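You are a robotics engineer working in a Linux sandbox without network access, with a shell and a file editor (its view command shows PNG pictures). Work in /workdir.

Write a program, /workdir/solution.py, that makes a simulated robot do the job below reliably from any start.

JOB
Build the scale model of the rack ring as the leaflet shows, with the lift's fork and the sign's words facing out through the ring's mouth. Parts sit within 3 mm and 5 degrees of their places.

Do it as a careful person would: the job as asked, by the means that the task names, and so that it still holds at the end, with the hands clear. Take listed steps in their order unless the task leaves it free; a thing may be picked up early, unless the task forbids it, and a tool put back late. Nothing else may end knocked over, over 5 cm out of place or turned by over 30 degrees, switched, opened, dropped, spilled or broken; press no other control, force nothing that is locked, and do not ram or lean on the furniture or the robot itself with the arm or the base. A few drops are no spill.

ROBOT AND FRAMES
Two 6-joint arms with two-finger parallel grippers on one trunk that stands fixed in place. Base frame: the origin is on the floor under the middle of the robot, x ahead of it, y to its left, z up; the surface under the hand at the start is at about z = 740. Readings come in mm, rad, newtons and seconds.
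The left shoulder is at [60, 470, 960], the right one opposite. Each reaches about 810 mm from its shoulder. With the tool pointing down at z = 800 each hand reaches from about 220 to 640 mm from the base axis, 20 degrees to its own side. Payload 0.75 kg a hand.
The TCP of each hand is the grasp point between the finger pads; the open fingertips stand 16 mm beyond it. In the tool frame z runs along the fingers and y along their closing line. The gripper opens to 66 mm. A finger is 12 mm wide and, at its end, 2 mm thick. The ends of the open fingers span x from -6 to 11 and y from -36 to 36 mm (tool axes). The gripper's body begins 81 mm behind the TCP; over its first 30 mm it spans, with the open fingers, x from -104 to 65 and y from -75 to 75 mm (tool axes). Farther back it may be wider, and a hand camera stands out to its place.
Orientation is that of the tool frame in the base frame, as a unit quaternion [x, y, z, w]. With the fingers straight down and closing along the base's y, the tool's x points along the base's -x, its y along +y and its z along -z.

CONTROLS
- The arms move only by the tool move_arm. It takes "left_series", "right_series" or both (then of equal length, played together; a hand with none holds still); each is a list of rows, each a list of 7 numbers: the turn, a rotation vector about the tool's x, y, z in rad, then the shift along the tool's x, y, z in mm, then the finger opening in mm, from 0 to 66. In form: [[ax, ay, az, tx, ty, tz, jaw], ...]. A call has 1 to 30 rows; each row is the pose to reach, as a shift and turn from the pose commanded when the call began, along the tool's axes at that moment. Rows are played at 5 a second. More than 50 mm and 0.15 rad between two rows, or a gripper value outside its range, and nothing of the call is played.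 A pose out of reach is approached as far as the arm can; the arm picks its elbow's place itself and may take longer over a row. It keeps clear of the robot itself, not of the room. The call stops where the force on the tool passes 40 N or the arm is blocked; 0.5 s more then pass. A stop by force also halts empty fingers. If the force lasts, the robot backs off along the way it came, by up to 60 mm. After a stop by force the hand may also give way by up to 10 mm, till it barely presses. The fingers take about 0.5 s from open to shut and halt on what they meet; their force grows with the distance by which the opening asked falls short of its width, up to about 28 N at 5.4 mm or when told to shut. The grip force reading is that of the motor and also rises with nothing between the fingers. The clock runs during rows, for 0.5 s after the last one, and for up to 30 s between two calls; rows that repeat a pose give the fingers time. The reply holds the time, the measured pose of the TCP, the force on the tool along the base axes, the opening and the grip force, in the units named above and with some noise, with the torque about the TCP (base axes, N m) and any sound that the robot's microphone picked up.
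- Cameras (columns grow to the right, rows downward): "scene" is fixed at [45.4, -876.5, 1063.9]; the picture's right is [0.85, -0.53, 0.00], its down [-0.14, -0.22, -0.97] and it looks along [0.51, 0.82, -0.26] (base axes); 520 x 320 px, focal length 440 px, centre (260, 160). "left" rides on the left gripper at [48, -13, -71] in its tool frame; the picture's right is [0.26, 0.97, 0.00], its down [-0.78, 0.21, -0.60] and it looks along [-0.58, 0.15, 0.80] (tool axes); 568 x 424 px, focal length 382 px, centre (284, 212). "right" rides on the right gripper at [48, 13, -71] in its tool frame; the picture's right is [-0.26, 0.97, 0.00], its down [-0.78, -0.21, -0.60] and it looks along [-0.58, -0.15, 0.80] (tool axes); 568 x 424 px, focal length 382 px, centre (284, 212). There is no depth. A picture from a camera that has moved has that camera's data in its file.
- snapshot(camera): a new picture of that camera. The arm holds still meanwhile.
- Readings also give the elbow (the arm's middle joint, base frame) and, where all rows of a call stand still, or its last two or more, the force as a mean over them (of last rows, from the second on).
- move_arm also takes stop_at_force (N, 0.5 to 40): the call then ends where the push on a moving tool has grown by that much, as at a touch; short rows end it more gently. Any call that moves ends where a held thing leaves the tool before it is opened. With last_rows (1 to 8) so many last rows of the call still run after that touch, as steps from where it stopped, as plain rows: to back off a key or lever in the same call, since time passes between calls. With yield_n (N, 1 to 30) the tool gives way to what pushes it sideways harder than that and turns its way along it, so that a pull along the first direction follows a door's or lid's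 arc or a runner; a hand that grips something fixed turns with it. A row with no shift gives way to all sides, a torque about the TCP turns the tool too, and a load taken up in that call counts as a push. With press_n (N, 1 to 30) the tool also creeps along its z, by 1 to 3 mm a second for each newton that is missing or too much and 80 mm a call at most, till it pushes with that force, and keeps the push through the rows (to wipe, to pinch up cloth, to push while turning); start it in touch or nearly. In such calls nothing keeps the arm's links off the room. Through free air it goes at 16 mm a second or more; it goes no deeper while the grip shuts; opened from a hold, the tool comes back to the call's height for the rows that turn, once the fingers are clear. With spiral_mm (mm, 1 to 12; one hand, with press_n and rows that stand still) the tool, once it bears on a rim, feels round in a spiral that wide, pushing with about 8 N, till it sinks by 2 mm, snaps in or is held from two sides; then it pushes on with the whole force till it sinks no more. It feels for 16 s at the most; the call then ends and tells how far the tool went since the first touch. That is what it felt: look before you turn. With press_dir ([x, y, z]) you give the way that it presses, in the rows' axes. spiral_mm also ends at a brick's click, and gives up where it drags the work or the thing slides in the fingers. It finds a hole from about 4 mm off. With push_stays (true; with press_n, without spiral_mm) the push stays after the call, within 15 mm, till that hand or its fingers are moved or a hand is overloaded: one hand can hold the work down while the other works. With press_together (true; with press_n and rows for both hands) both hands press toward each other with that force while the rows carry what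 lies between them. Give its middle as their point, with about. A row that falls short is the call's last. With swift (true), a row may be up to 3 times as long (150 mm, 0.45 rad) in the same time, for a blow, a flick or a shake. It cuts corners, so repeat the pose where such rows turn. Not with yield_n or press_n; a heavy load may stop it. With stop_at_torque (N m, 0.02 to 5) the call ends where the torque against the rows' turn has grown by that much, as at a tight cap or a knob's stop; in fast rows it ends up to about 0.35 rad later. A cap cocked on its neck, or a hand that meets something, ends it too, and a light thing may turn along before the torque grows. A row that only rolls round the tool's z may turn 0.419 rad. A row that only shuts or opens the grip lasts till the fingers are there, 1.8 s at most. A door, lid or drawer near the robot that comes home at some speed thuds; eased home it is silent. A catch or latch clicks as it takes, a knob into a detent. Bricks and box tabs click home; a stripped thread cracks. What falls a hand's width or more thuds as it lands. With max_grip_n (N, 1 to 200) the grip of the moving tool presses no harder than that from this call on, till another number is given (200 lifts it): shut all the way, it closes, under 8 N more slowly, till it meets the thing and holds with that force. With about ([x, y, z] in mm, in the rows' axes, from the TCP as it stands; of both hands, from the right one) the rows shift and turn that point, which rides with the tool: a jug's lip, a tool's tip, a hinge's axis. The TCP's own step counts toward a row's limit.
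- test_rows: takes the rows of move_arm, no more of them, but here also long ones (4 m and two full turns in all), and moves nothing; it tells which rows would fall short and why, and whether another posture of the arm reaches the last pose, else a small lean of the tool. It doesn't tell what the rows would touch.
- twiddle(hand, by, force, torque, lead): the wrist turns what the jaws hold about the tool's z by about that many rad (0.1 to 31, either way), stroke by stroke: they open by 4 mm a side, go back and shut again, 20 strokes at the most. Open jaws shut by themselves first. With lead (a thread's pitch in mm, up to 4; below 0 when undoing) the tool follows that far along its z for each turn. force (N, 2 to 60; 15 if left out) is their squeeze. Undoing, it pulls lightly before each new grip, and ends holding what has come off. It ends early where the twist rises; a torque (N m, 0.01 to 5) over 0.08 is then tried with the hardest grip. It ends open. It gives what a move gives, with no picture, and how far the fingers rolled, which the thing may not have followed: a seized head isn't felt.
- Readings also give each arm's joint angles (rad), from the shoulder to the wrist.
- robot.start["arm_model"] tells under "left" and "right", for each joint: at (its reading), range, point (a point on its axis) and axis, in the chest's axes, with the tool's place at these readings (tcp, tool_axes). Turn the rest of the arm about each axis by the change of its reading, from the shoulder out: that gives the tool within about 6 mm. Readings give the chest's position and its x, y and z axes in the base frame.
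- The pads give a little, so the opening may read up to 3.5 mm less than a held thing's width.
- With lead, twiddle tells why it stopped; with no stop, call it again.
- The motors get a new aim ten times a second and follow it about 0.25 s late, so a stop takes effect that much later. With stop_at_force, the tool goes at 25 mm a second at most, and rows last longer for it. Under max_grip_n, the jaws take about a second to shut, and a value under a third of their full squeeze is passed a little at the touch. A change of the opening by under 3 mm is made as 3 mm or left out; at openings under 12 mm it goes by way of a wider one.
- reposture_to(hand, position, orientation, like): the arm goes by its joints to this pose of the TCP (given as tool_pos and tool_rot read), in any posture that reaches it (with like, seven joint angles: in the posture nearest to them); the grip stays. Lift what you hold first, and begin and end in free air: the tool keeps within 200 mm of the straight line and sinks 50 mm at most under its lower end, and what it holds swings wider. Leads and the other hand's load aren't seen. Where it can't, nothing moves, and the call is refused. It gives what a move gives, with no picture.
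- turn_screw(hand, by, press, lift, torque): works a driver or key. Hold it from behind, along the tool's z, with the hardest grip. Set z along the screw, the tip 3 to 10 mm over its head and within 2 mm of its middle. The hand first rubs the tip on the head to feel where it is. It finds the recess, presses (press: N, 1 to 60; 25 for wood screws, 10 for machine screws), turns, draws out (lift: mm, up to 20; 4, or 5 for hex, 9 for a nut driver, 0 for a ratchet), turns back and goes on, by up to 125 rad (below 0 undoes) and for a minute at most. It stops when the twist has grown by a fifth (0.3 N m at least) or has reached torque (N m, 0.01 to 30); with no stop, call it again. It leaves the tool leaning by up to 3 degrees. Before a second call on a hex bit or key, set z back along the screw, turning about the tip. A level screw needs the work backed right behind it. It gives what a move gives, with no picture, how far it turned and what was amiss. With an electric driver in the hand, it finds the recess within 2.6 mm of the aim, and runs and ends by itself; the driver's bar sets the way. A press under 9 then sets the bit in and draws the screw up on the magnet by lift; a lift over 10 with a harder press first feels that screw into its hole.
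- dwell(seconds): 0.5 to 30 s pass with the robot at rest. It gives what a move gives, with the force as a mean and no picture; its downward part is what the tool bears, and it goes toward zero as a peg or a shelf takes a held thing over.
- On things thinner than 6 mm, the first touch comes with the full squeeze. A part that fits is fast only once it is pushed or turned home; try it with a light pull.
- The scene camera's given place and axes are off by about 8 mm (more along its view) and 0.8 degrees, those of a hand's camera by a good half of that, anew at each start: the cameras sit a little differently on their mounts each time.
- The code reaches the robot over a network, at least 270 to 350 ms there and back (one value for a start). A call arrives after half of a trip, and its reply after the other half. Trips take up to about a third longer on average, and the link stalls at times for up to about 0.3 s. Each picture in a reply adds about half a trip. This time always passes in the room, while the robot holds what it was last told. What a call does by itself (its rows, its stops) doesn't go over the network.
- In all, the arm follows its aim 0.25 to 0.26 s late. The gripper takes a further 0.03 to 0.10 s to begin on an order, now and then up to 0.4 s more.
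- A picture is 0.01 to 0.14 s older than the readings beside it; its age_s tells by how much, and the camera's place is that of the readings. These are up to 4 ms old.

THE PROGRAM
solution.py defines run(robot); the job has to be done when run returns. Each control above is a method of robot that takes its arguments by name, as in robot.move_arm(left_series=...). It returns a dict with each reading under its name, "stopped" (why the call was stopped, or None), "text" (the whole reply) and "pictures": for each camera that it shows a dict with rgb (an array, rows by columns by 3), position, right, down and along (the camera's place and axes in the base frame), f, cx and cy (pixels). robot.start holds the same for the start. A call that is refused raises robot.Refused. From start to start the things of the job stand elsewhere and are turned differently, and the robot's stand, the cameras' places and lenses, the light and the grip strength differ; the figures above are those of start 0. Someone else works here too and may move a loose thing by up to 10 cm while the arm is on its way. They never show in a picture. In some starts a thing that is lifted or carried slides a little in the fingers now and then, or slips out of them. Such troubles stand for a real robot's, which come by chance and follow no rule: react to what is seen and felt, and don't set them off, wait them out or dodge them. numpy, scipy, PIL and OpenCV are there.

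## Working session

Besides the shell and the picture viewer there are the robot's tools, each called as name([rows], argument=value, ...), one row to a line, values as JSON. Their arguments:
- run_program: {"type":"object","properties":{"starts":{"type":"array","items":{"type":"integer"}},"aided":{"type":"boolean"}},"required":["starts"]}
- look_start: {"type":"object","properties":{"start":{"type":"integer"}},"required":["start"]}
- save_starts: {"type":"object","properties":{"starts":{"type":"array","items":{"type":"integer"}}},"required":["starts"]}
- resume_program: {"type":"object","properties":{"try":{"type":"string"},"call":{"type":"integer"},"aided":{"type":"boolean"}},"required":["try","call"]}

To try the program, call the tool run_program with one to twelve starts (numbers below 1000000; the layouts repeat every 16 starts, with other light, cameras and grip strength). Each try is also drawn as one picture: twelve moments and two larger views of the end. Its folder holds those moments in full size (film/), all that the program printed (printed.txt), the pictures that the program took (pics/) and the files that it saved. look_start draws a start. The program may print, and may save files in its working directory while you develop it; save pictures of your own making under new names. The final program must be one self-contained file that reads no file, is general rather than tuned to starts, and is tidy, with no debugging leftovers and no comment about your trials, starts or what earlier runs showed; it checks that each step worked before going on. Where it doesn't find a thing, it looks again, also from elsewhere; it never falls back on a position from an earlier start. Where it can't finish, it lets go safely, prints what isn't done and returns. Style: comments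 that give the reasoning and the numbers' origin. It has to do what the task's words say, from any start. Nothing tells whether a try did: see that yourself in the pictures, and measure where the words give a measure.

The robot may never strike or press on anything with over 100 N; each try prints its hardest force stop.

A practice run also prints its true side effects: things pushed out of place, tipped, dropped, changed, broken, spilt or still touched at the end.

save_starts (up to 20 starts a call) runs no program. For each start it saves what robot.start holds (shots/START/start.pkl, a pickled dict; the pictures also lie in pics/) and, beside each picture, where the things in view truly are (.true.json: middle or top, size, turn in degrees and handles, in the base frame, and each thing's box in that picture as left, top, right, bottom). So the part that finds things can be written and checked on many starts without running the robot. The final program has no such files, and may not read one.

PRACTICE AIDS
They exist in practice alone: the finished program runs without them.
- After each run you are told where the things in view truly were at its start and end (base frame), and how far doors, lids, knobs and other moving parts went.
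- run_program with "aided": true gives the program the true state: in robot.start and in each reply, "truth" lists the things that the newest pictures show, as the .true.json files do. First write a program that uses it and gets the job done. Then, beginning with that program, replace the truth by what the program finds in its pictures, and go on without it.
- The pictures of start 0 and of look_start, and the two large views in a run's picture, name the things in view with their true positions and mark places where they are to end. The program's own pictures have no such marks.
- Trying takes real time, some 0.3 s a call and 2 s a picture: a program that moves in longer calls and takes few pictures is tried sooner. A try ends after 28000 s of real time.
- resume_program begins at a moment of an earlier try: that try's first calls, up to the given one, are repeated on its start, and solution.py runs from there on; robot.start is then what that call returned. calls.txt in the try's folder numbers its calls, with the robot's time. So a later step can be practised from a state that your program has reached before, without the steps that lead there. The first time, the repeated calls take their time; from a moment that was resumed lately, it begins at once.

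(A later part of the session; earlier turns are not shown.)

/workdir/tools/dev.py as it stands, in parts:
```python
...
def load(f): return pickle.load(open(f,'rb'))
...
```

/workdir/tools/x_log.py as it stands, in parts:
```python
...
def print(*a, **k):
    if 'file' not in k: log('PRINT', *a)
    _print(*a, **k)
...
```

```bash
cd /workdir; cat tools/x_log.py; sed -n 858,868p runs/057_start66/calls.txt | cut -c1-300
```

```text
# ---- development harness (not part of the final program)
import pickle, time, traceback
np.set_printoptions(precision=2, suppress=True, linewidth=220)
_LOG = []; _CTX = dict(clock=0, calls=0, snaps=0, n=0, truth=[], force=0, text='')
_U = np.r_[[1 / DEG] * 3, 1, 1, 1]
def log(*a):
    with open('log.txt', 'a') as f: print(f"[{_CTX['calls']} {_CTX['clock']:.0f}s]", *a, file=f)
def state_of(b):
    return dict(things={n: (t.T, t.seat, t.place, t.floor, t.base and t.base.name) for n, t in b.things.items()},
                arms={a.side: {k: (v.name if k == 'load' and v else v) for k, v in vars(a).items() if k not in ('robot', 'lens')} for a in b.arms},
                filled={k: v.name for k, v in b.filled.items()}, table_top=getattr(b, 'table_top', None), unseen=len(b.unseen))
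def restore(b, st):
    for n, (T, seat, place, floor, *base) in st['things'].items():
        t = b.things[n]; t.T, t.seat, t.floor = T, seat, floor
        t.base = (base[0] and b.things[base[0]]) if base else b.board if seat is not None else None
        if isinstance(t, Part): t.place = place
    for a in b.arms:
        vars(a).update(st['arms'][a.side]); a.load = a.load and b.things[a.load]
    b.filled = {k: b.things[v] for k, v in st['filled'].items()}; b.table_top = st['table_top']
    if not st['unseen']: b.unseen = []
class Tap:
    def __init__(self, robot): self.r, self.start, self.Refused = robot, robot.start, robot.Refused
    def __getattr__(self, name):
        def call(**k):
            r = getattr(self.r, name)(**k)
            _CTX['calls'] += 1; _CTX['clock'] = r.get('clock', _CTX['clock']); _CTX['reply'] = r
            if name == 'snapshot': _CTX['snaps'] += 1; _CTX['truth'] = r.get('truth', [])
            if r.get('stopped'): log('STOPPED', name, r['text'][:600])
            else:
                extra = [l for l in r['text'].split('\n') if any(w in l.lower() for w in ('sound', 'thud', 'click', 'heard', 'crack'))]
                if extra: log('HEARD', extra)
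            return r
        return call
def wrap(cls, name, before=None, after=None):
    f = getattr(cls, name)
    def g(self, *a, **k):
        c = before(self, *a, **k) if before else None
        r = f(self, *a, **k)
        if after: after(self, r, c, *a, **k)
        return r
    setattr(cls, name, g)
def _look(self, view, c, arm): view.index = _CTX['snaps']
wrap(Lookout, 'look', after=_look)
def pack(views): return [(v.arm.side, v.index, {a.side: r for a, r in v.reads.items()}, {a.side: w for a, w in v.widths.items()}) for v in views]
def _m0(self, views, doubts, worker, *a, **k):
    _CTX['n'] += 1
    pickle.dump(dict(state=state_of(self), views=pack(views), doubts={t.name: d for t, d in doubts.items()}, worker=worker.side, truth=_CTX['truth']), open(f"m_{_CTX['n']:03d}.pkl", 'wb'))
    return {t: t.T for t in doubts}
def _m1(self, amiss, old, views, doubts, worker, *a, **k):
    sc = Scene(self, doubts, worker); ss = sc.sights(views, doubts); out = []
    for t in doubts:
        sup = ' '.join('%d/%.2f' % support([s for s in ss if s.thing is t and s.view is v]) for v in views)
        out.append(f"{t.name[:8]} {sup} {gap(t.T, old[t]) * _U if t.T is not None and old[t] is not None else None}")
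    log(f"m{_CTX['n']}", 'AMISS ' + str([t.name for t in amiss]) if amiss else '', ' | '.join(out))
wrap(Lookout, 'measure', _m0, _m1)
def _s0(self, by): return self.tool()
def _s1(self, r, T, by):
    d = gap(self.tool(), T) * _U
    log('    creep' if _CTX.get('in') else '   slide', np.array(by), '->', d[3:], 'F', _CTX['reply'][self.side + '_contact_force'], offs(self, *_CTX['aim']) if _CTX.get('aim') else 'z %.1f' % (self.load.T[2, 3] if self.load else self.tool()[2, 3]))
wrap(Arm, 'slide', _s0, _s1)
def _c0(self, *a): _CTX['in'] = True
def _c1(self, r, c, *a): _CTX['in'] = False; _CTX['creeps'] = _CTX.get('creeps', 0) + 1
wrap(Arm, 'creep', _c0, _c1)
def offs(self, frame, goal):
    m = gap(self.tool() @ frame, goal) * _U; R = rot(-Z * yaw_of(goal)); return np.r_[R @ m[:3], R @ m[3:]]
def _h0(self, frame, goal, *a): _CTX['creeps'] = 0; _CTX['aim'] = frame, goal
def _h1(self, r, c, frame, goal, gate, depth):
    _CTX['aim'] = None; log('  home_in depth', depth, r, 'creeps', _CTX['creeps'], 'off', offs(self, frame, goal))
wrap(Arm, 'home_in', _h0, _h1)
wrap(Arm, 'poise', after=lambda self, r, c, frame, goal, gate: log('  poised', offs(self, frame, goal)))
wrap(Arm, 'glide', after=lambda self, r, c, T, pace, **k: log('  glide miss', gap(self.tool(), T) * _U))
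wrap(Arm, 'grip', _s0 and (lambda self, j: self.tool()), lambda self, r, T, j: log('  grip', np.array(j), 'width', self.width, 'force', _CTX['reply'][self.side + '_finger_force'], 'moved', gap(self.tool(), T) * _U))
wrap(Bench, 'travel', after=lambda self, r, c, arm, goal, *a, **k: log('  travel', arm.side, 'to', arm.tool()[:3, 3], 'miss', gap(arm.tool(), forward(arm.side, goal)) * _U, 'width', arm.width))
wrap(Builder, 'pick', lambda self, m: log('PICK', m.part.name, m.arm.side, 'cost %.1f' % m.cost, 'lean %.0f' % np.degrees(np.arccos(-m.grasp[2, 2])), 'at', m.part.T[:3, 3], 'spot', None if m.spot is None else m.spot[:3, 3]))
wrap(Builder, 'lower', after=lambda self, h, c, *a, **k: log('  lowered to', h))
wrap(Builder, 'insert', lambda self, arm, *a: log('INSERT', arm.load.name, arm.load.place))
wrap(Builder, 'set_down', lambda self, m: log('SET DOWN', m.part and m.part.name, None if m.spot is None else m.spot[:3, 3]))
wrap(Builder, 'sits', after=lambda self, r, c, p: log('SITS', p.name, r, gap(inv(self.board.T) @ p.T, seat_of(p.place)) * _U))
def _f0(self, place):
    log('======== ADVANCE', place); pickle.dump(state_of(self), open(f"cp_{_CTX['calls']}_{place.replace(' ', '')}.pkl", 'wb'))
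wrap(Builder, 'advance', _f0)
def _sv(self, r, c):
    for t in self.things.values(): t.T is None or log('  found', t.name, t.T[:3, 3], '%.0f' % (yaw_of(t.T) / DEG))
wrap(Lookout, 'survey', after=_sv)
_SENT = []
wrap(Arm, 'send', lambda self, *a: self.trail.copy(), lambda self, r, c, aims, jaws: _SENT.append((_CTX['calls'], self.side, 'creep' if _CTX.get('in') else len(aims), self.aim, self.read, self.bias.copy(), c, self.load and self.load.name)))
wrap(Lookout, 'look', after=lambda self, r, c, arm: _SENT.extend((_CTX['calls'], a.side, 'look', a.aim, a.read, a.bias.copy(), a.trail, a.load and a.load.name) for a in self.arms))
wrap(Lookout, 'read_sign', after=lambda self, r, c: log('READ SIGN', r, '%.0f' % (yaw_of(self.things['sign'].T) / DEG)))
_print = print
def print(*a, **k):
    if 'file' not in k: log('PRINT', *a)
    _print(*a, **k)
_run = run
RESUME = None
def run(robot):
    t0 = time.time()
    pickle.dump({k: v for k, v in robot.start.items()}, open('start.pkl', 'wb'))
    try:
        if RESUME:
            st = pickle.load(open(RESUME, 'rb')); start = robot.start
            tap = Tap(robot); tap.start = pickle.load(open(RESUME.rsplit('/', 1)[0] + '/start.pkl', 'rb'))
            pickle.dump(tap.start, open('start.pkl', 'wb'))
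            Lookout.survey = lambda self: restore(self, st)
            _run(tap)
        else:
            _run(Tap(robot))
    except Exception:
        log(traceback.format_exc()); _print('CRASH', traceback.format_exc().strip().split('\n')[-1])
    pickle.dump(_SENT, open('sent.pkl', 'wb'))
    log('END real %.0f s' % (time.time() - t0), _CTX['snaps'], 'pictures')
858 1575.3 s move_arm
859 1576.3 s move_arm
860 1577.5 s move_arm
861 1578.7 s move_arm
862 1579.7 s move_arm
863 1580.8 s move_arm
864 1582.1 s move_arm
865 1583.1 s reposture_to
866 1585.4 s move_arm
867 1587.4 s move_arm
868 1588.8 s dwell
```

```bash
cd /workdir; python - <<'E'
import pickle,glob
from PIL import Image
ims=[]
for n in (107,108,109):
    m=pickle.load(open(f'runs/057_start66/m_{n:03d}.pkl','rb'))
    print(n,[(v[0],v[1]) for v in m['views']])
import os
fs=sorted(os.listdir('runs/057_start66/pics')); print(len(fs), fs[-130:-100])
E
cat tools/rep.py | head -30
```

```text
107 [('left', 180), ('right', 181)]
108 [('right', 182)]
109 [('right', 183)]
424 ['709_left.json', '709_left.png', '712_right.json', '712_right.png', '714_left.json', '714_left.png', '719_left.json', '719_left.png', '722_left.json', '722_left.png', '733_left.json', '733_left.png', '736_left.json', '736_left.png', '744_left.json', '744_left.png', '749_left.json', '749_left.png', '752_left.json', '752_left.png', '763_left.json', '763_left.png', '766_left.json', '766_left.png', '769_right.json', '769_right.png', '771_right.json', '771_right.png', '773_left.json', '773_left.png']
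# offline replay of a logged measure call
exec(open('/workdir/tools/dev.py').read())
import json
_h=open('/workdir/tools/x_log.py').read(); exec(_h[_h.index('def state_of'):_h.index('class Tap')])
_U=np.r_[[1/DEG]*3,1,1,1]
class _R: pass
_B={}
def bench(run):
    if run not in _B:
        r=_R(); r.start=load(f'/workdir/runs/{run}/start.pkl'); _B[run]=Builder(r)
    return _B[run]
def picture(run,index):
    fs=sorted((f for f in glob.glob(f'/workdir/runs/{run}/pics/*.png') if not os.path.basename(f).startswith('000_')),key=lambda f:int(os.path.basename(f).split('_')[0]))
    last=open(f'/workdir/runs/{run}/log.txt').read().split()
    f=fs[index-1-int(last[-2])] if last[-1]=='pictures' else fs[index-1]; j=json.load(open(f[:-3]+'json')); j['rgb']=cv2.imread(f)[...,::-1]
    return Picture(j)
def unpack(run,b,packed):
    arms={a.side:a for a in b.arms}; views=[]
    for side,index,reads,widths in packed:
        v=View(b.arms,arms[side],picture(run,index))
        v.reads={a:(a.read if np.array_equal(a.read,reads[s]) else reads[s]) for s,a in arms.items()}; v.widths={a:widths[s] for s,a in arms.items()}; views.append(v)
    return views
def replay(run,n):
    m=load(f'/workdir/runs/{run}/m_{n:03d}.pkl'); b=bench(run); restore(b,m['state'])
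    doubts={b.things[k]:v for k,v in m['doubts'].items()}
    return b,unpack(run,b,m['views']),doubts,next(a for a in b.arms if a.side==m['worker'])
def show(run,ns,scale=1.5,cols=2,name='view/a.png'):
    ims=[]
    for n in ns:
        b,views,doubts,w=replay(run,n); got={}
```

```bash
cd /workdir; python - <<'E'
import glob,os
from PIL import Image
fs=sorted((f for f in glob.glob('runs/057_start66/pics/*.png') if not os.path.basename(f).startswith('000_')),key=lambda f:int(os.path.basename(f).split('_')[0]))
sel=fs[179:183]; print(sel)
W=Image.new('RGB',(1136,848))
for k,f in enumerate(sel): W.paste(Image.open(f),((k%2)*568,(k//2)*424))
W.save('view/a.png')
E
```

```text
['runs/057_start66/pics/913_left.png', 'runs/057_start66/pics/915_right.png', 'runs/057_start66/pics/930_right.png', 'runs/057_start66/pics/934_right.png']
```

View /workdir/view/a.png

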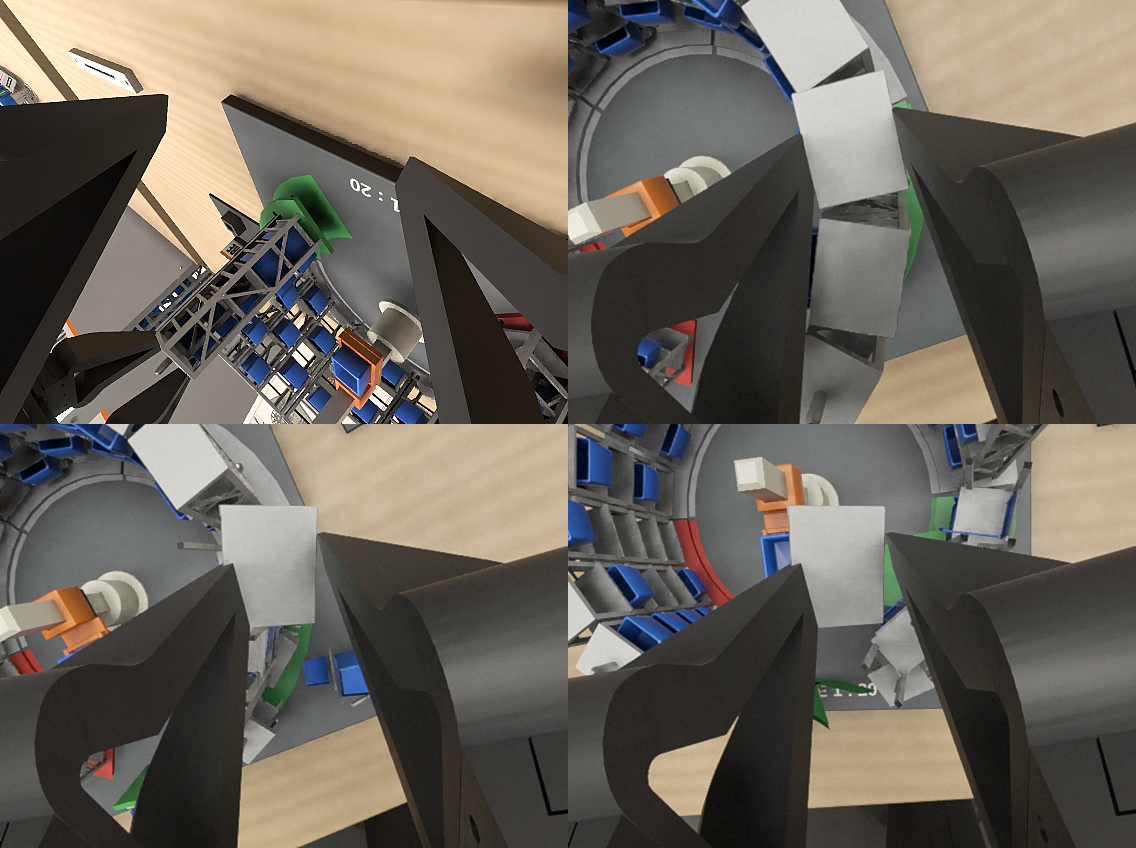

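```bash
cd /workdir; echo 65; grep -n "" runs/057_start65/log.txt | grep -B14 "STOPPED" | cut -c1-200; grep -n "" runs/057_start65/log.txt | grep -A6 "STOPPED" | grep tool_pos;  grep -n "" runs/057_start65/log.txt | sed -n '/PRINT Trouble: the right arm/,/didn.t get round/p' | cut -c1-200; echo 66;  sed -n 462,478p runs/057_start66/log.txt | cut -c1-200
```

```text
65
369:[448 749s]   travel left to [ 330.55  399.43 1011.12] miss [-0.12 -0.27 -0.24  0.55 -0.07  1.12] width 43.9
370:[449 754s]   travel right to [386.08 -20.81 911.27] miss [-0.13 -0.04 -0.09 -1.28 -0.05  0.43] width 42.8
371:[451 755s] m46  plain ra 133/0.85 [ 0.23  0.03  0.14 -0.31 -2.05  0.03]
372:[452 757s]   glide miss [ 0.21 -0.28  0.09  0.57  0.19  1.15]
373:[454 759s] m47  plain ra 133/0.81 138/0.84 [ 0.09 -0.06 -0.02  0.43  0.23  0.12]
374:[455 761s]   glide miss [-0.2   0.16  0.27 -0.05 -0.37  0.3 ]
375:[456 762s]   glide miss [ 0.18 -0.18  0.18  0.32  0.55  1.46]
376:[457 763s]    slide [-0. -0. -2.] -> [-0.24  0.42 -2.09] F [0.6, 0.9, 1.4] z 869.5
377:[457 763s]   poised [ 0.19  0.15  0.33 -0.94  0.37  9.37]
378:[458 764s]     creep [ 5.24 -3.   -0.92] -> [-0.57 -0.48 -2.67] F [-1.0, 0.4, 1.6] [ 0.03  0.05  0.77 -0.61 -0.35  6.7 ]
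379:[459 765s]     creep [-0.16 -1.64 -5.4 ] -> [ 0.73 -1.2  -3.58] F [1.1, 1.4, 1.9] [0.1  0.16 1.03 0.71 0.05 3.13]
380:[460 766s]     creep [2.56 3.   1.64] -> [-0.56 -0.26 -4.16] F [-6.2, -4.4, -0.1] [-0.5  -0.14  1.06  0.88 -0.68 -1.04]
381:[460 766s]   home_in depth 0 True creeps 3 off [-0.5  -0.14  1.06  0.88 -0.68 -1.04]
382:[461 768s]   grip [37.4 31.4 25.4  0.   0. ] width 29.6 force 30.1 moved [ 0.01  0.02 -0.04  0.52  0.48  0.07]
383:[462 770s] STOPPED move_arm clock: 770.3
384:left_tool_pos: [317.8, 405.6, 1009.1]
400:[463 771s] PRINT Trouble: the right arm was stopped: stopped in row 6 (right hand): the held thing left the tool; the commanded pose is now the measured one.
401:[464 774s]   travel right to [ 396.1  -221.23  981.5 ] miss [-0.03 -0.12  0.2   0.18 -0.03 -0.03] width 66.0
402:[467 780s]   travel right to [ 383.52  -99.57 1046.99] miss [-0.32 -0.01  0.03 -0.49 -0.38 -0.14] width 66.0
403:[470 788s]   travel right to [ 330.28 -398.8  1012.87] miss [ 0.09 -0.1   0.17  0.28  0.7   2.87] width 66.0
404:[471 792s]   travel left to [375.5  158.24 975.09] miss [ 0.05  0.06 -0.58 -1.32 -1.73 -0.37] width 66.0
405:[474 796s]   travel left to [ 374.02  131.23 1034.69] miss [ 0.04  0.05 -0.15 -1.75 -1.99 -1.6 ] width 66.0
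406:[477 803s]   travel left to [ 374.05   69.95 1006.07] miss [-0.22 -0.08 -0.28 -1.16 -2.62 -0.89] width 66.0
407:[480 812s]   travel left to [ 383.85   61.56 1001.41] miss [ 0.23  0.   -0.1  -0.34 -1.43 -1.53] width 66.0
408:[482 813s] ======== ADVANCE right
409:[482 813s] PICK plain rack section 3 right cost 0.6 lean 23 at [379.67   7.4  753.9 ] spot None
410:[483 817s]   travel left to [ 330.38  398.83 1009.95] miss [-0.44 -0.37 -0.09  0.38 -0.67 -0.05] width 66.0
411:[484 822s]   travel right to [381.77 -13.74 913.99] miss [ 0.16 -0.04  0.11 -0.45  0.02  1.05] width 43.9
412:[486 823s] m48  plain ra 133/0.59 [ 0.31  0.12  0.69 -1.07 -2.3   2.48]
413:[487 826s]   glide miss [ 0.32 -0.24 -0.08  0.8   0.09  1.64]
414:[489 827s] m49  plain ra 142/0.62 135/0.53 [ 0.04 -1.51  0.2   2.95  0.5  -0.17]
415:[490 831s]   glide miss [-0.16  0.07 -0.19 -0.1  -0.57 -0.15]
416:[491 832s]   glide miss [ 0.11 -0.14  0.    0.04  0.78  1.36]
417:[492 833s]    slide [-0. -0. -2.] -> [ 0.41  0.12 -1.43] F [1.2, 1.5, 1.9] z 874.2
418:[492 833s]   poised [ 0.17  0.08 -0.09 -0.8   0.66  9.93]
419:[493 834s]     creep [ 2.56 -0.16  0.16] -> [-0.9  -0.96 -3.53] F [-2.5, -3.2, 0.7] [-0.21 -0.23 -0.03  0.01 -0.5   6.39]
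420:[494 835s]     creep [ 0.2   1.76 -1.8 ] -> [-0.16 -0.05 -4.36] F [-6.0, -6.7, 0.3] [-0.49 -0.45  0.05  0.07 -0.72  2.03]
421:[495 836s]     creep [-0.92  0.92 -3.  ] -> [ 0.74  0.61 -0.67] F [-2.2, -2.3, 0.5] [-0.27 -0.35 -0.03 -0.39  0.17  1.36]
422:[496 837s]     creep [ 0.56  0.2  -0.44] -> [-0.02 -0.06 -2.28] F [-3.3, -4.9, 0.9] [-0.41 -0.48 -0.02 -0.31  0.11 -0.92]
423:[496 837s]   home_in depth 0 True creeps 4 off [-0.41 -0.48 -0.02 -0.31  0.11 -0.92]
424:[497 839s]   grip [37.4 31.4 25.4  0.   0. ] width 29.2 force 29.9 moved [-0.25  0.15  0.14 -0.76 -0.73 -0.04]
425:[498 841s]   glide miss [-0.65  0.47  0.1  -0.75 -0.93 -4.61]
426:[500 843s] m50  plain ra 131/0.81 [ 0.97 -4.32  0.46  8.13  2.58  0.3 ]
427:[500 843s] INSERT plain rack section 3 right
428:[501 851s]   travel right to [ 542.44 -155.88  899.44] miss [-0.01 -0.15 -0.02  0.36 -0.6   0.34] width 29.2
429:[503 852s] m51  board 139/0.88 [-0.18  0.28  0.02 -0.89 -0.62  1.3 ] | plain ra 134/0.83 [-0.16 -0.07 -0.06  0.1  -0.3   0.03]
430:[504 860s]   travel left to [566.9  -37.82 900.47] miss [-0.27 -0.08 -0.31 -1.86 -2.71  1.15] width 66.0
431:[510 865s] m52  board 242/0.73 125/0.87 [ 0.19 -0.15  0.12  0.09 -0.11 -0.93] | plain ra 215/0.55 136/0.81 [-0.31 -0.03 -0.09 -0.16 -0.66  0.18]
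432:[511 870s]   glide miss [-0.08  0.16  0.24  0.    0.5  -0.5 ]
433:[512 871s]   glide miss [-0.09 -0.05  0.11 -0.33 -0.36 -0.58]
434:[516 874s] m53  board 185/0.81 112/0.88 [-0.03  0.01 -0.03  0.31  0.02 -0.  ] | plain ra 161/0.69 136/0.80 [ 0.09 -0.07 -0.03  0.2   0.2  -0.06]
435:[517 879s]   glide miss [-0.39  0.34 -0.05 -0.88 -0.8  -3.37]
436:[518 880s]   glide miss [ 0.06 -0.08  0.21  0.62  0.44  1.68]
437:[519 881s]    slide [-0. -0. -2.] -> [ 0.08 -0.32 -1.73] F [0.9, 0.0, 1.3] z 769.0
438:[519 881s]   poised [-0.    0.11  0.18 -0.92  0.23  9.96]
439:[523 884s] m54  board 187/0.82 114/0.88 [-0.05  0.12 -0.02 -0.07 -0.29  0.24] | plain ra 164/0.76 136/0.79 [ 0.17  0.08 -0.04 -0.14  0.32 -0.  ]
440:[524 889s]     creep [ 0.48  1.   -1.8 ] -> [ 0.27 -0.13 -2.29] F [-0.4, 1.0, 1.2] [-0.2   0.12  0.13 -0.61  0.27  6.16]
441:[525 890s]     creep [-0.32  2.28 -1.48] -> [-0.58 -0.52 -4.09] F [-3.7, -2.7, 1.4] [-0.17 -0.31  0.1   0.96  0.49  2.07]
442:[526 891s]     creep [0.16 3.16 1.2 ] -> [ 0.09  0.14 -1.16] F [-5.7, -4.1, -0.3] [-0.18 -0.41 -0.1   1.06  0.4   0.91]
443:[527 892s]     creep [-0.76  0.   -2.4 ] -> [ 0.23  0.57 -0.98] F [-5.2, -2.8, 0.5] [-0.17 -0.33 -0.06  0.43  0.04 -0.06]
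444:[528 893s]     creep [ 1.32 -1.16 -2.56] -> [ 0.16  0.37 -2.68] F [-4.1, -2.8, -0.1] [-0.15 -0.39 -0.05  0.21 -0.17 -2.74]
445:[528 893s]   home_in depth 2.5 True creeps 5 off [-0.15 -0.39 -0.05  0.21 -0.17 -2.74]
446:[529 894s]    slide [ 0.   -0.   -4.26] -> [ 0.84  0.47 -2.26] F [-0.9, -1.2, 2.0] z 754.3
447:[530 895s]    slide [-0.38 -0.31 -2.  ] -> [-0.06  0.11 -1.18] F [-1.5, -0.2, 1.8] z 753.1
448:[531 896s]    slide [-0.52 -0.49 -2.  ] -> [ 0.39 -0.04 -0.52] F [-0.7, -0.2, 7.1] z 752.6
449:[532 897s]    slide [-1.03 -0.58 -2.  ] -> [-0.11 -0.1  -0.15] F [-1.2, -0.6, 10.1] z 752.4
450:[532 897s]   lowered to 0.14051746093559814
451:[533 899s]   grip [28.4 34.4 43.4 43.4] width 43.5 force 0.0 moved [ 0.23 -0.29  0.08  0.64  0.79  0.5 ]
452:[535 900s] m55  plain ra 141/0.77 [-0.11 -0.19  0.07 -1.22 -0.59 -0.11]
453:[536 903s]   glide miss [-0.14  0.21  0.15 -0.06 -0.39 -1.99]
454:[540 906s] m56  board 174/0.83 151/0.88 [ 0.01 -0.11  0.03  0.21  0.04 -0.03] | plain ra 218/0.74 144/0.81 [-0.03  0.1  -0.09 -0.15 -0.11  0.09]
455:[540 906s] SITS plain rack section 3 True [-0.01  0.09 -0.15 -0.29  0.04  0.12]
456:[540 906s] ======== ADVANCE back
457:[540 906s] PICK plain rack section 2 left cost 10.0 lean 0 at [386.94 191.84 740.58] spot [560. 280. 740.]
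458:[541 917s]   travel left to [388.08 188.22 900.76] miss [ 0.09  0.15 -0.2  -1.42 -0.45 -0.81] width 43.9
459:[543 919s] m57  plain ra 169/0.85 [-0.36 -0.02  0.07  0.48 -0.15 -0.26]
460:[544 921s]   glide miss [ 0.02 -0.02 -0.09 -0.16 -1.5  -0.88]
461:[546 922s] m58  plain ra 168/0.84 177/0.86 [-0.02  0.03  0.05 -0.34 -0.07  0.31]
462:[547 924s]   glide miss [ 0.08  0.03 -0.09  0.03 -0.95 -0.74]
463:[548 926s]   glide miss [ 0.03 -0.03 -0.11 -0.26 -0.81 -0.31]
464:[549 927s]    slide [-0. -0. -2.] -> [ 0.42 -0.22 -2.24] F [0.5, -1.0, 1.6] z 854.1
465:[549 927s]   poised [-0.03  0.06 -0.09 -0.55  0.89  7.45]
466:[550 928s]     creep [ 1.8 -0.6 -1.2] -> [-0.39  0.24 -2.81] F [-2.2, 0.6, 0.2] [-0.14 -0.26 -0.12 -0.04  0.79  4.66]
467:[551 929s]     creep [ 2.24 -0.88 -0.72] -> [-0.06  0.76 -2.95] F [-3.8, 2.2, 0.6] [-0.25 -0.59 -0.12  0.36  0.09  1.73]
468:[552 930s]     creep [ 0.04  0.2  -2.56] -> [ 0.27 -0.32 -2.  ] F [-4.0, 1.2, 0.6] [-0.27 -0.65 -0.12 -0.    0.29 -0.26]
469:[552 930s]   home_in depth 0 True creeps 3 off [-0.27 -0.65 -0.12 -0.    0.29 -0.26]
470:[553 932s]   grip [37.4 31.4 25.4  0.   0. ] width 28.9 force 30.5 moved [-0.07  0.12  0.07 -0.64 -0.41 -0.14]
471:[554 934s]   glide miss [ 0.18  0.39 -0.04 -0.25 -0.25 -1.89]
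472:[556 935s] m59  plain ra 171/0.83 [ 0.16 -0.1  -0.01 -0.65  0.04  0.2 ]
473:[556 935s] SET DOWN plain rack section 2 [380. 180. 740.]
474:[557 943s]   travel left to [379.72 182.99 889.61] miss [-0.18 -0.09 -0.39 -0.72 -0.87 -0.74] width 28.9
475:[559 945s] m60  board 0/0.00 [0. 0. 0. 0. 0. 0.] | plain ra 171/0.84 [ 0.02 -0.03  0.02  0.12  0.07 -0.11]
476:[560 948s]   glide miss [-0.31  0.03  0.02 -0.91 -0.91 -0.31]
477:[561 949s]    slide [ 0.69  1.06 -5.  ] -> [ 1.09  0.75 -4.86] F [0.9, -0.8, 1.8] z 742.9
478:[562 950s]    slide [-0.11  0.19 -2.88] -> [-0.16  0.4  -1.92] F [1.3, -1.2, 3.7] z 740.9
479:[563 951s]    slide [-0.  0. -2.] -> [ 0.12 -0.39 -0.45] F [-1.5, -0.1, 6.9] z 740.5
480:[564 952s]    slide [-0.28  0.41 -2.  ] -> [ 0.1  -0.02  0.07] F [-2.6, 2.1, 7.5] z 740.6
481:[564 952s]   lowered to 0.6098535599185197
482:[565 954s]   grip [28.4 34.4 43.4 43.4] width 43.9 force 0.0 moved [-0.24  0.1   0.15 -0.3  -0.79 -0.1 ]
483:[567 955s] m61  plain ra 185/0.84 [ 0.1  -0.09  0.23 -0.43  0.99  0.36]
484:[568 958s]   glide miss [ 0.02  0.2  -0.1  -0.47 -0.81 -0.08]
485:[568 958s] ======== ADVANCE back
486:[568 958s] PICK plain rack section 2 right cost 4.3 lean 38 at [380.15 180.13 740.36] spot None
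487:[569 962s]   travel left to [ 330.35  400.04 1010.9 ] miss [0.1  0.14 0.03 0.35 0.54 0.9 ] width 43.9
488:[570 965s]   travel right to [361.1  110.26 893.61] miss [ 0.39 -0.18  0.08 -1.49  0.48  1.66] width 43.5
489:[572 966s] m62  plain ra 135/0.86 [-0.01  0.06  0.01 -2.46 -1.25 -0.88]
490:[573 969s]   glide miss [ 0.08 -0.11 -0.12  0.25 -1.38  1.61]
491:[575 970s] m63  plain ra 135/0.84 144/0.83 [ 0.09  0.08  0.07 -0.21  0.1  -0.12]
492:[576 973s]   glide miss [-0.06 -0.21  0.3  -0.2  -0.82  1.09]
493:[577 974s]   glide miss [ 0.5  -0.17 -0.14  1.23  1.27  4.42]
494:[578 975s]    slide [-0. -0. -2.] -> [ 0.42  0.34 -0.62] F [-5.1, -7.3, 0.9] z 870.6
495:[578 975s]   poised [ 0.04  0.63 -0.17 -2.19  1.04 13.84]
496:[579 976s]     creep [-7.52  0.16  6.  ] -> [-0.83 -1.98 -5.73] F [4.8, 8.1, -1.0] [-0.19  0.13 -0.79  0.05  0.92  8.08]
497:[580 977s]     creep [ 4.16 -2.52 -7.4 ] -> [-1.03  0.48 -2.48] F [3.8, 6.5, -0.9] [-0.24  0.46 -0.5  -0.13 -0.24  5.62]
498:[581 978s]     creep [-1.96  0.6  -6.28] -> [ 0.47  0.5  -1.07] F [2.8, 4.6, 0.9] [-0.16  0.89 -0.57 -0.83  0.06  4.59]
499:[582 979s]     creep [-1.08 -0.28 -2.72] -> [-0.75 -1.37 -5.04] F [3.2, 5.6, 0.4] [-0.23  0.77 -0.63  0.73 -0.19 -0.46]
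500:[582 979s]   home_in depth 0 True creeps 4 off [-0.23  0.77 -0.63  0.73 -0.19 -0.46]
501:[583 982s]   grip [30.4 24.4 18.4  0.   0. ] width 23.5 force 28.9 moved [ 0.12 -0.16  0.16  0.06  0.29  0.32]
502:[584 984s]   glide miss [-0.65  0.03 -0.21  0.51 -1.41 -6.81]
503:[586 985s] m64  plain ra 85/0.85 [-0.13 -0.11 -0.42  0.45 -0.21  0.05]
504:[586 985s] INSERT plain rack section 2 back
505:[587 991s]   travel right to [603.89 -91.45 911.01] miss [-0.04  0.01 -0.13  1.33 -2.19  1.54] width 23.5
506:[589 992s] m65  board 10/0.88 [-0.13 -0.14 -0.03 -0.01 -0.53 -0.69] | plain ra 84/0.82 [-0.03  0.02  0.13 -0.17 -0.11 -0.03]
507:[590 999s]   travel left to [529.24  54.18 859.72] miss [-0.26  0.03 -0.06 -2.45 -3.19  2.  ] width 66.0
508:[596 1004s] m66  board 215/0.73 11/0.88 [-0.04  0.09 -0.09 -0.15  0.25  0.23] | plain ra 95/0.65 84/0.81 [-0.14 -0.28 -0.11  0.51 -0.35 -0.02]
509:[597 1008s]   glide miss [ 0.16 -0.42  0.22  1.35 -0.18  2.27]
510:[598 1010s]   glide miss [-0.13 -0.13  0.27  0.22  0.66 -2.54]
511:[602 1013s] m67  board 168/0.47 45/0.87 [ 0.15  0.11  0.32 -0.11 -0.45 -0.13] | plain ra 197/0.53 79/0.81 [ 0.06  0.24  0.06 -0.34  0.28 -0.06]
512:[603 1018s]   glide miss [-0.42  0.4   0.12 -0.59 -1.34 -5.2 ]
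513:[604 1019s]   glide miss [ 0.29 -0.25 -0.03  0.91  0.33  2.56]
514:[605 1020s]    slide [-0. -0. -2.] -> [0.35 0.34 0.1 ] F [7.7, 4.2, -1.1] z 771.6
515:[605 1020s]   poised [ 0.43  0.4  -0.1  -1.47  2.21 13.1 ]
516:[609 1024s] m68  board 167/0.48 29/0.88 [-0.04 -0.08 -0.03 -0.01  0.04  0.03] | plain ra 192/0.54 83/0.83 [-0.07 -0.03 -0.    0.02 -0.2  -0.01]
517:[610 1027s]     creep [ 1.96 -6.6   0.  ] -> [-1.35 -0.4  -1.14] F [8.4, 5.0, -0.9] [ 0.39  0.37  0.57 -1.18  0.08 11.91]
518:[611 1028s]     creep [-3.28  4.2  -1.36] -> [-0.94 -1.51 -3.07] F [8.1, 3.7, -2.1] [ 0.24  0.2   0.27  0.8  -0.93  8.66]
519:[612 1029s]     creep [ 0.12  0.2  -6.88] -> [-0.18 -0.01 -2.93] F [7.9, 3.4, -1.3] [ 0.42  0.37  0.19  0.49 -0.69  5.92]
520:[613 1030s]     creep [ 0.    0.   -5.56] -> [-0.23  0.25 -1.85] F [5.0, 2.3, -0.9] [ 0.65  0.61  0.16 -0.25 -0.43  4.33]
521:[614 1031s]     creep [-0.16  0.   -5.24] -> [ 0.23  0.5  -0.67] F [4.9, 1.4, 0.8] [ 0.92  0.85  0.31 -1.28  0.24  3.94]
522:[615 1032s]     creep [ 4.04 -6.44 -0.6 ] -> [ 0.89 -1.68  0.05] F [2.7, 2.3, 0.0] [1.21 0.92 0.76 0.09 1.41 4.14]
523:[616 1033s]     creep [1.8  1.04 2.56] -> [-0.9  -0.9   0.32] F [-6.9, -3.4, -0.1] [ 0.71  0.78  0.86  1.25 -0.57  4.16]
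524:[616 1033s]   home_in depth 2.5 False creeps 7 off [ 0.71  0.78  0.86  1.25 -0.57  4.16]
525:[617 1034s]   glide miss [ 0.13  0.14  0.1  -0.98 -0.41 -2.37]
526:[618 1036s]   glide miss [-0.28 -0.53  0.33  0.88 -0.44  1.69]
527:[619 1036s]    slide [-0. -0. -2.] -> [ 0.31  0.47 -1.03] F [-7.1, -2.9, 0.6] z 769.3
528:[619 1036s]   poised [ 0.56 -0.28  0.33  0.41  2.09 10.65]
529:[623 1040s] m69  board 169/0.56 38/0.88 [ 0.02 -0.01  0.06  0.12  0.01 -0.02] | plain ra 195/0.59 81/0.84 [-0.03 -0.04  0.07  0.07  0.07 -0.08]
530:[624 1044s]     creep [ 3.48 -3.88  1.84] -> [-0.86  0.44 -0.26] F [-9.0, -3.9, -0.9] [ 0.44 -0.4   0.69 -0.27  0.73 10.24]
531:[625 1045s]     creep [-2.24 -1.36  1.04] -> [ 0.08  0.09 -0.18] F [5.2, 3.2, 0.3] [ 0.57 -0.39  0.86 -0.44  0.95 10.11]
532:[626 1046s]     creep [-0.44 -0.32  0.16] -> [ 0.   -0.08 -0.17] F [4.1, 2.5, 0.6] [ 0.56 -0.4   0.86 -0.34  0.93  9.93]
533:[627 1047s]     creep [-4.96  4.96  0.  ] -> [-1.53 -1.45 -6.01] F [7.2, 3.5, -0.5] [ 0.21 -0.59  0.42  1.68 -0.99  3.67]
534:[628 1048s]     creep [  2.72  -3.48 -10.52] -> [ 0.06  0.96 -1.43] F [3.3, 2.2, 1.0] [ 0.72 -0.19  0.72 -0.22 -0.09  2.71]
535:[629 1049s]     creep [ 0.44  1.52 -2.84] -> [0.7  0.42 0.27] F [0.5, 0.5, 1.4] [ 0.96 -0.06  0.63 -0.89  1.14  3.16]
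536:[630 1050s]     creep [-0.6   0.88  4.8 ] -> [-1.33 -0.6  -0.91] F [-4.2, -3.3, -1.3] [ 0.54 -0.26  0.67  0.13 -1.06  1.95]
537:[631 1051s]     creep [-0.28  1.6  -3.76] -> [0.94 0.3  0.21] F [-3.8, -2.1, 0.1] [ 0.77 -0.19  0.56 -0.28  0.43  2.3 ]
538:[632 1052s]     creep [ 0.72  0.64 -1.04] -> [-0.32 -0.04 -1.9 ] F [-6.5, -3.3, 0.4] [ 0.62 -0.29  0.57 -0.04 -0.21  0.27]
539:[633 1053s]     creep [ 0.6   0.16 -2.56] -> [ 0.22  0.27 -3.97] F [-7.3, -5.3, 0.1] [ 0.43 -0.39  0.5  -0.09 -0.32 -3.83]
540:[633 1053s]   home_in depth 2.5 True creeps 10 off [ 0.43 -0.39  0.5  -0.09 -0.32 -3.83]
541:[634 1054s]    slide [ 0.   -0.   -3.17] -> [ 0.53  0.19 -2.06] F [-5.7, -3.2, 0.1] z 752.8
542:[635 1055s]    slide [-0.02 -0.02 -2.  ] -> [-0.02  0.23 -0.33] F [-3.4, -2.7, 2.1] z 752.5
543:[636 1056s]    slide [-0.12 -0.26 -2.  ] -> [0.34 0.16 0.03] F [-4.7, -4.7, 4.1] z 752.6
544:[636 1056s]   lowered to 1.0028296414844817
545:[637 1058s]   grip [21.4 27.4 36.4 36.4] width 36.7 force 0.1 moved [ 0.12  0.04 -0.02  0.1   0.04  0.28]
546:[639 1059s] m70  plain ra 121/0.84 [ 0.43  0.63 -0.33 -0.81 -0.26 -0.84]
547:[640 1062s]   glide miss [ 0.08  0.05 -0.27  0.2   0.48 -0.46]
548:[644 1065s] m71  board 167/0.65 43/0.88 [ 0.05  0.07 -0.18 -0.2   0.87  0.16] | plain ra 217/0.66 117/0.86 [-0.02  0.08 -0.16 -0.28  0.28  0.37]
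549:[644 1065s] SITS plain rack section 2 True [-0.02  0.16  0.21 -0.38  0.02  0.32]
550:[644 1065s] ======== ADVANCE left
551:[644 1065s] PICK plain rack section 1 left cost 8.8 lean 38 at [676.18 291.3  740.94] spot [400. 220. 740.]
552:[645 1072s]   travel left to [669.21 289.82 892.39] miss [ 0.02  0.1   0.18  0.96 -0.97 -0.28] width 43.9
553:[647 1073s] m72  plain ra 135/0.85 [-0.17  0.31 -0.2  -1.37 -0.43 -1.08]
554:[648 1075s]   glide miss [ 0.1  -0.23 -0.24  0.07 -2.8   1.1 ]
555:[650 1076s] m73  plain ra 135/0.84 131/0.80 [-0.06  0.08 -0.06 -0.02 -0.06  0.03]
556:[651 1079s]   glide miss [ 0.19  0.01 -0.44 -1.47 -3.73  0.41]
557:[652 1080s]   glide miss [ 0.08 -0.17 -0.21  0.37 -1.98  0.13]
558:[653 1081s]    slide [-0. -0. -2.] -> [ 0.2   0.05 -1.36] F [0.7, -0.2, 1.8] z 866.5
559:[653 1081s]   poised [-0.18  0.07 -0.2  -1.95  0.53  8.78]
560:[654 1082s]     creep [-0.6   1.96  3.8 ] -> [-1.93  1.33 -3.94] F [4.2, -2.0, 0.5] [ 0.2  -0.27 -0.16  0.28  1.52  4.81]
561:[655 1083s]     creep [-0.16 -4.52 -6.6 ] -> [ 1.33  0.89 -0.47] F [-0.2, 1.1, 0.7] [-0.04 -0.11  0.2   0.29 -0.15  4.35]
562:[656 1084s]     creep [ 2.68 -0.8   2.12] -> [ 0.84 -0.76 -0.88] F [-9.5, 2.0, 0.2] [ 0.28 -0.14  0.21 -0.8  -0.4   3.47]
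563:[657 1085s]     creep [-2.24  0.64 -0.92] -> [ 0.17  0.38 -0.84] F [2.8, 0.2, 1.2] [ 0.19 -0.13  0.41 -0.57 -0.77  2.63]
564:[657 1085s]   home_in depth 0 False creeps 4 off [ 0.19 -0.13  0.41 -0.57 -0.77  2.63]
565:[658 1087s]   glide miss [-0.    0.62 -0.11 -0.6  -1.45 -4.22]
566:[658 1087s] PRINT Trouble: the fingers didn't get round the plain rack section 1.
66
[548 1016s] PICK plain rack section 2 left cost 5.1 lean 60 at [375.02 436.76 739.95] spot None
[549 1024s]   travel left to [373.55 343.45 868.56] miss [-0.13  0.08  0.47 -0.75 -0.02  1.  ] width 43.0
[551 1026s] m62  plain ra 149/0.83 [ 0.13  0.18 -0.18  0.41 -0.8   0.02]
[552 1028s]   glide miss [-0.19  0.36  0.03 -0.35  0.36  0.38]
[554 1030s] m63  plain ra 149/0.83 169/0.83 [-0.01  0.02  0.16 -0.29  0.02  0.16]
[555 1033s]   glide miss [-0.17  0.    0.06  0.88 -0.58 -0.01]
[556 1034s]   glide miss [-0.2   0.18 -0.25 -0.3  -0.34 -0.45]
[557 1035s]    slide [-0. -0. -2.] -> [-0.31  0.02 -2.21] F [0.8, -0.9, 1.0] z 856.9
[557 1035s]   poised [ 0.08  0.24 -0.21 -0.29  0.59  7.29]
[558 1036s]     creep [ 1.92  1.04 -2.72] -> [ 0.41  0.39 -2.08] F [0.2, -0.2, 1.1] [ 0.18  0.17 -0.49  0.08  0.1   5.23]
[559 1037s]     creep [-1.   -0.32 -3.28] -> [-0.48  0.53 -4.19] F [-0.3, 0.0, 2.1] [ 0.48 -0.07 -0.53  0.65  0.55  1.09]
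[560 1038s]     creep [ 2.68 -3.92  0.  ] -> [ 1.05 -0.91 -0.67] F [-3.0, 3.4, 1.6] [ 0.49 -0.27 -0.4  -0.32 -0.41  0.46]
[560 1038s]   home_in depth 0 True creeps 3 off [ 0.49 -0.27 -0.4  -0.32 -0.41  0.46]
[561 1041s]   grip [30.4 24.4 18.4  0.   0. ] width 23.4 force 29.5 moved [-0.02  0.    0.01 -0.01 -0.06  0.04]
[562 1043s] STOPPED move_arm clock: 1043.2
left_tool_pos: [363.3, 393.1, 899.0]
left_tool_rot: [0.593, 0.625, 0.327, -0.388]
```

```bash
cd /workdir; echo 67; grep -n "" runs/057_start67/log.txt | grep -B32 -A16 "isn't in its place" | cut -c1-210
```

```text
67
434:[535 988s]     creep [-0.6   3.6   0.16] -> [-0.46  0.74 -2.99] F [4.1, -2.3, -0.1] [-0.52  0.47 -0.56 -0.21 -0.37  5.57]
435:[536 989s]     creep [-0.72 -0.4  -5.4 ] -> [-0.44  0.43 -4.41] F [3.8, -2.2, 0.7] [-0.39  0.46 -0.51 -0.62 -0.57  1.2 ]
436:[537 990s]     creep [ 0.44  0.28 -2.24] -> [-0.06  0.18 -0.2 ] F [-0.4, 0.7, -0.4] [-0.41  0.47 -0.48 -0.82 -0.66  0.99]
437:[538 991s]     creep [ 1.48 -4.24  1.2 ] -> [ 2.33 -1.76  0.89] F [-7.6, 4.3, -0.1] [-0.28  0.3  -0.64  1.22  1.94  1.95]
438:[539 992s]     creep [-1.2  -0.6   5.24] -> [-0.99  0.63 -0.08] F [-4.8, 2.0, -1.3] [-0.72  0.47 -0.5   0.27  0.15  1.73]
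439:[540 994s]     creep [-3.    0.   -2.24] -> [-0.23 -0.   -2.5 ] F [5.4, -2.5, -0.3] [-0.72  0.52 -0.21  0.09 -0.05 -0.78]
440:[541 994s]     creep [-0.32 -0.04 -2.84] -> [-0.77  0.3  -3.58] F [5.3, -3.7, -1.7] [-0.77  0.64  0.06 -0.46 -0.88 -4.38]
441:[541 994s]   home_in depth 2.5 True creeps 8 off [-0.77  0.64  0.06 -0.46 -0.88 -4.38]
442:[542 996s]    slide [ 0.43 -0.25 -2.62] -> [ 0.45 -0.28 -0.18] F [3.3, -1.2, 0.7] z 755.1
443:[543 997s]    slide [ 0.   -0.   -2.51] -> [-0.2   0.02 -0.94] F [3.2, -1.5, 0.7] z 754.2
444:[544 998s]    slide [ 0.  0. -2.] -> [ 0.08 -0.13 -0.21] F [0.5, 0.7, 0.3] z 753.9
445:[544 998s]   lowered to 1.3942397250081058
446:[545 1000s]   grip [28.4 34.4 43.4 43.4] width 42.8 force 0.1 moved [ 0.15 -0.06 -0.25 -0.24  0.47  0.05]
447:[547 1001s] m63  plain ra 151/0.79 [0.03 1.28 0.03 3.17 0.26 0.76]
448:[548 1004s]   glide miss [ 0.01  0.14 -0.36 -0.92 -0.18  2.4 ]
449:[550 1005s] m64  plain ra 148/0.78 [ 0.24  3.92 -0.03 -1.63 -0.1   3.63]
450:[551 1008s]   glide miss [-0.19 -0.14  0.04 -0.34  0.53  1.19]
451:[553 1010s] m65  plain ra 150/0.80 [-0.04  2.64  0.03  0.84  0.35  2.19]
452:[554 1013s]   glide miss [-0.3  -0.36 -0.33  0.18 -0.37  3.15]
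453:[555 1015s]   glide miss [ 0.09  0.26 -0.11  0.93  0.51 -3.72]
454:[559 1018s] m66 AMISS ['plain rack section 1'] board 152/0.64 267/0.72 [0. 0. 0. 0. 0. 0.] | plain ra 180/0.21 187/0.21 [0. 0. 0. 0. 0. 0.]
455:[560 1023s]   travel left to [581.58 116.37 912.79] miss [ 0.05  0.11  0.    0.7   0.63 -2.68] width 65.9
456:[563 1029s]   travel right to [445.53 -38.88 894.32] miss [-0.38  0.31 -0.14  0.66 -0.27 -2.22] width 65.9
457:[565 1031s] m67 AMISS ['plain rack section 1'] board 211/0.77 178/0.66 [0. 0. 0. 0. 0. 0.] | plain ra 268/0.22 104/0.24 [0. 0. 0. 0. 0. 0.]
458:[566 1037s]   travel left to [496.65  63.31 960.6 ] miss [-0.01  0.06 -0.15  0.39 -0.5  -0.76] width 65.9
459:[569 1043s]   travel right to [520.45 -54.61 905.59] miss [-0.02  0.01  0.09  0.22  0.52  0.41] width 65.9
460:[571 1044s] m68 AMISS ['plain rack section 1'] board 211/0.77 178/0.66 208/0.78 134/0.81 [0. 0. 0. 0. 0. 0.] | plain ra 268/0.22 104/0.24 236/0.08 144/0.15 [0. 0. 0. 0. 0. 0.]
461:[572 1055s]   travel right to [ 329.14 -400.16 1011.26] miss [-0.13 -0.15 -0.27 -0.86 -0.66  1.26] width 65.9
462:[573 1059s]   travel left to [394.31  67.75 894.77] miss [-0.07 -0.07  0.16  0.28  0.31  3.3 ] width 65.9
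463:[576 1065s]   travel left to [ 331.04  400.14 1010.44] miss [ 0.08 -0.15  0.07  1.04  0.64  0.44] width 65.9
464:[577 1069s]   travel right to [423.94  31.59 937.63] miss [ 0.03  0.02 -0.31 -0.98 -0.04 -0.74] width 65.9
465:[579 1070s] m69 AMISS ['plain rack section 1'] board 211/0.77 178/0.66 208/0.78 134/0.81 168/0.78 183/0.76 [0. 0. 0. 0. 0. 0.] | plain ra 268/0.22 104/0.24 236/0.08 144/0.15 215/0.16 193/0.08 [0. 0. 0. 0. 0
466:[579 1070s] PRINT The plain rack section 1 isn't in its place.
467:[579 1070s] ======== ADVANCE back
468:[579 1070s] PICK plain rack section 1 left cost 2.1 lean 38 at [534.05  93.84 760.52] spot None
469:[580 1084s]   travel left to [538.82 167.76 909.69] miss [ 0.11 -0.4   0.07  0.55 -0.55  0.08] width 42.8
470:[582 1086s] m70 AMISS ['plain rack section 1'] plain ra 120/0.23 [0. 0. 0. 0. 0. 0.]
471:[583 1089s]   glide miss [ 0.02  0.34 -0.19 -0.14  0.92 -0.86]
472:[583 1089s] PRINT Trouble: the plain rack section 1 isn't where it was.
473:[584 1094s]   travel left to [ 329.85  400.42 1011.9 ] miss [-0.13  0.01  0.17 -0.15  0.92  1.9 ] width 42.8
474:[585 1096s]   travel right to [402.21 -84.11 963.66] miss [-0.05  0.19  0.12  0.97 -1.26 -1.85] width 65.9
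475:[588 1100s]   travel right to [ 395.35 -102.12  944.89] miss [-0.16  0.01 -0.06  1.39 -0.29 -1.53] width 65.9
476:[591 1106s]   travel right to [ 330.09 -400.82 1010.56] miss [-0.09 -0.17 -0.05  0.09 -1.32  0.56] width 65.9
477:[592 1109s]   travel left to [ 426.75  167.53 1028.79] miss [-0.12  0.32  0.22  1.33 -0.23 -0.86] width 65.9
478:[595 1114s]   travel left to [356.37  39.73 966.94] miss [-0.12  0.15 -0.19 -2.42 -0.53 -0.16] width 65.9
479:[598 1122s]   travel left to [435.99  79.93 947.57] miss [-0.14  0.01  0.07 -0.87 -0.33  1.08] width 65.9
480:[600 1124s] ======== ADVANCE back
481:[600 1124s] PICK plain rack section 1 left cost 1.4 lean 30 at [520.4   95.1  755.22] spot None
482:[601 1127s]   travel left to [510.17 134.35 907.49] miss [-0.15 -0.12 -0.02  0.23  0.69  0.85] width 42.8
```

```bash
cd /workdir; export OMP_NUM_THREADS=1 OPENBLAS_NUM_THREADS=1; sed -n 405,432p runs/057_start67/log.txt | grep -E "PICK|grip|m[0-9]+ " | cut -c1-200; python - <<'E'
import glob,os,pickle
from PIL import Image
run='runs/057_start67'
fs=sorted((f for f in glob.glob(run+'/pics/*.png') if not os.path.basename(f).startswith('000_')),key=lambda f:int(os.path.basename(f).split('_')[0]))
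sel=[fs[pickle.load(open(f'{run}/m_{n:03d}.pkl','rb'))['views'][-1][1]-1] for n in (62,63,64,65)]
W=Image.new('RGB',(1136,848))
for k,f in enumerate(sel): W.paste(Image.open(f),((k%2)*568,(k//2)*424))
W.save('view/a.png')
E
```

```text
[497 925s] m56  plain ra 182/0.84 [ 0.04  0.06  0.08  0.32 -0.19 -0.55]
[500 929s] m57  plain ra 183/0.79 203/0.82 [-0.02  0.01  0.06 -0.3   0.23  0.21]
[507 940s]   grip [37.4 31.4 25.4  0.   0. ] width 29.5 force 32.5 moved [-0.14 -0.05 -0.02  0.36 -0.53  0.34]
[510 944s] m58  plain ra 157/0.82 [ 0.17 -0.11 -0.05  0.58  0.59  0.32]
[513 950s] m59  board 115/0.86 [-0.16  0.13 -0.14 -1.34  0.29 -0.5 ] | plain ra 158/0.83 [-0.07 -0.03  0.01  0.07 -0.17 -0.02]
[520 960s] m60  board 132/0.48 115/0.86 [-0.2  -0.06  0.1   0.07 -0.16  0.52] | plain ra 161/0.71 158/0.81 [ 0.1   0.   -0.01 -0.01  0.16 -0.09]
[526 972s] m61  board 156/0.67 115/0.86 [ 0.03  0.05  0.11  0.53  0.   -0.18] | plain ra 179/0.72 158/0.78 [ 0.04 -0.03  0.01  0.07  0.07  0.06]
[533 982s] m62  board 157/0.71 117/0.86 [ 0.02  0.05 -0.07 -0.2   0.07  0.14] | plain ra 178/0.80 158/0.77 [ 0.06 -0.04 -0.03  0.08  0.11 -0.02]
```

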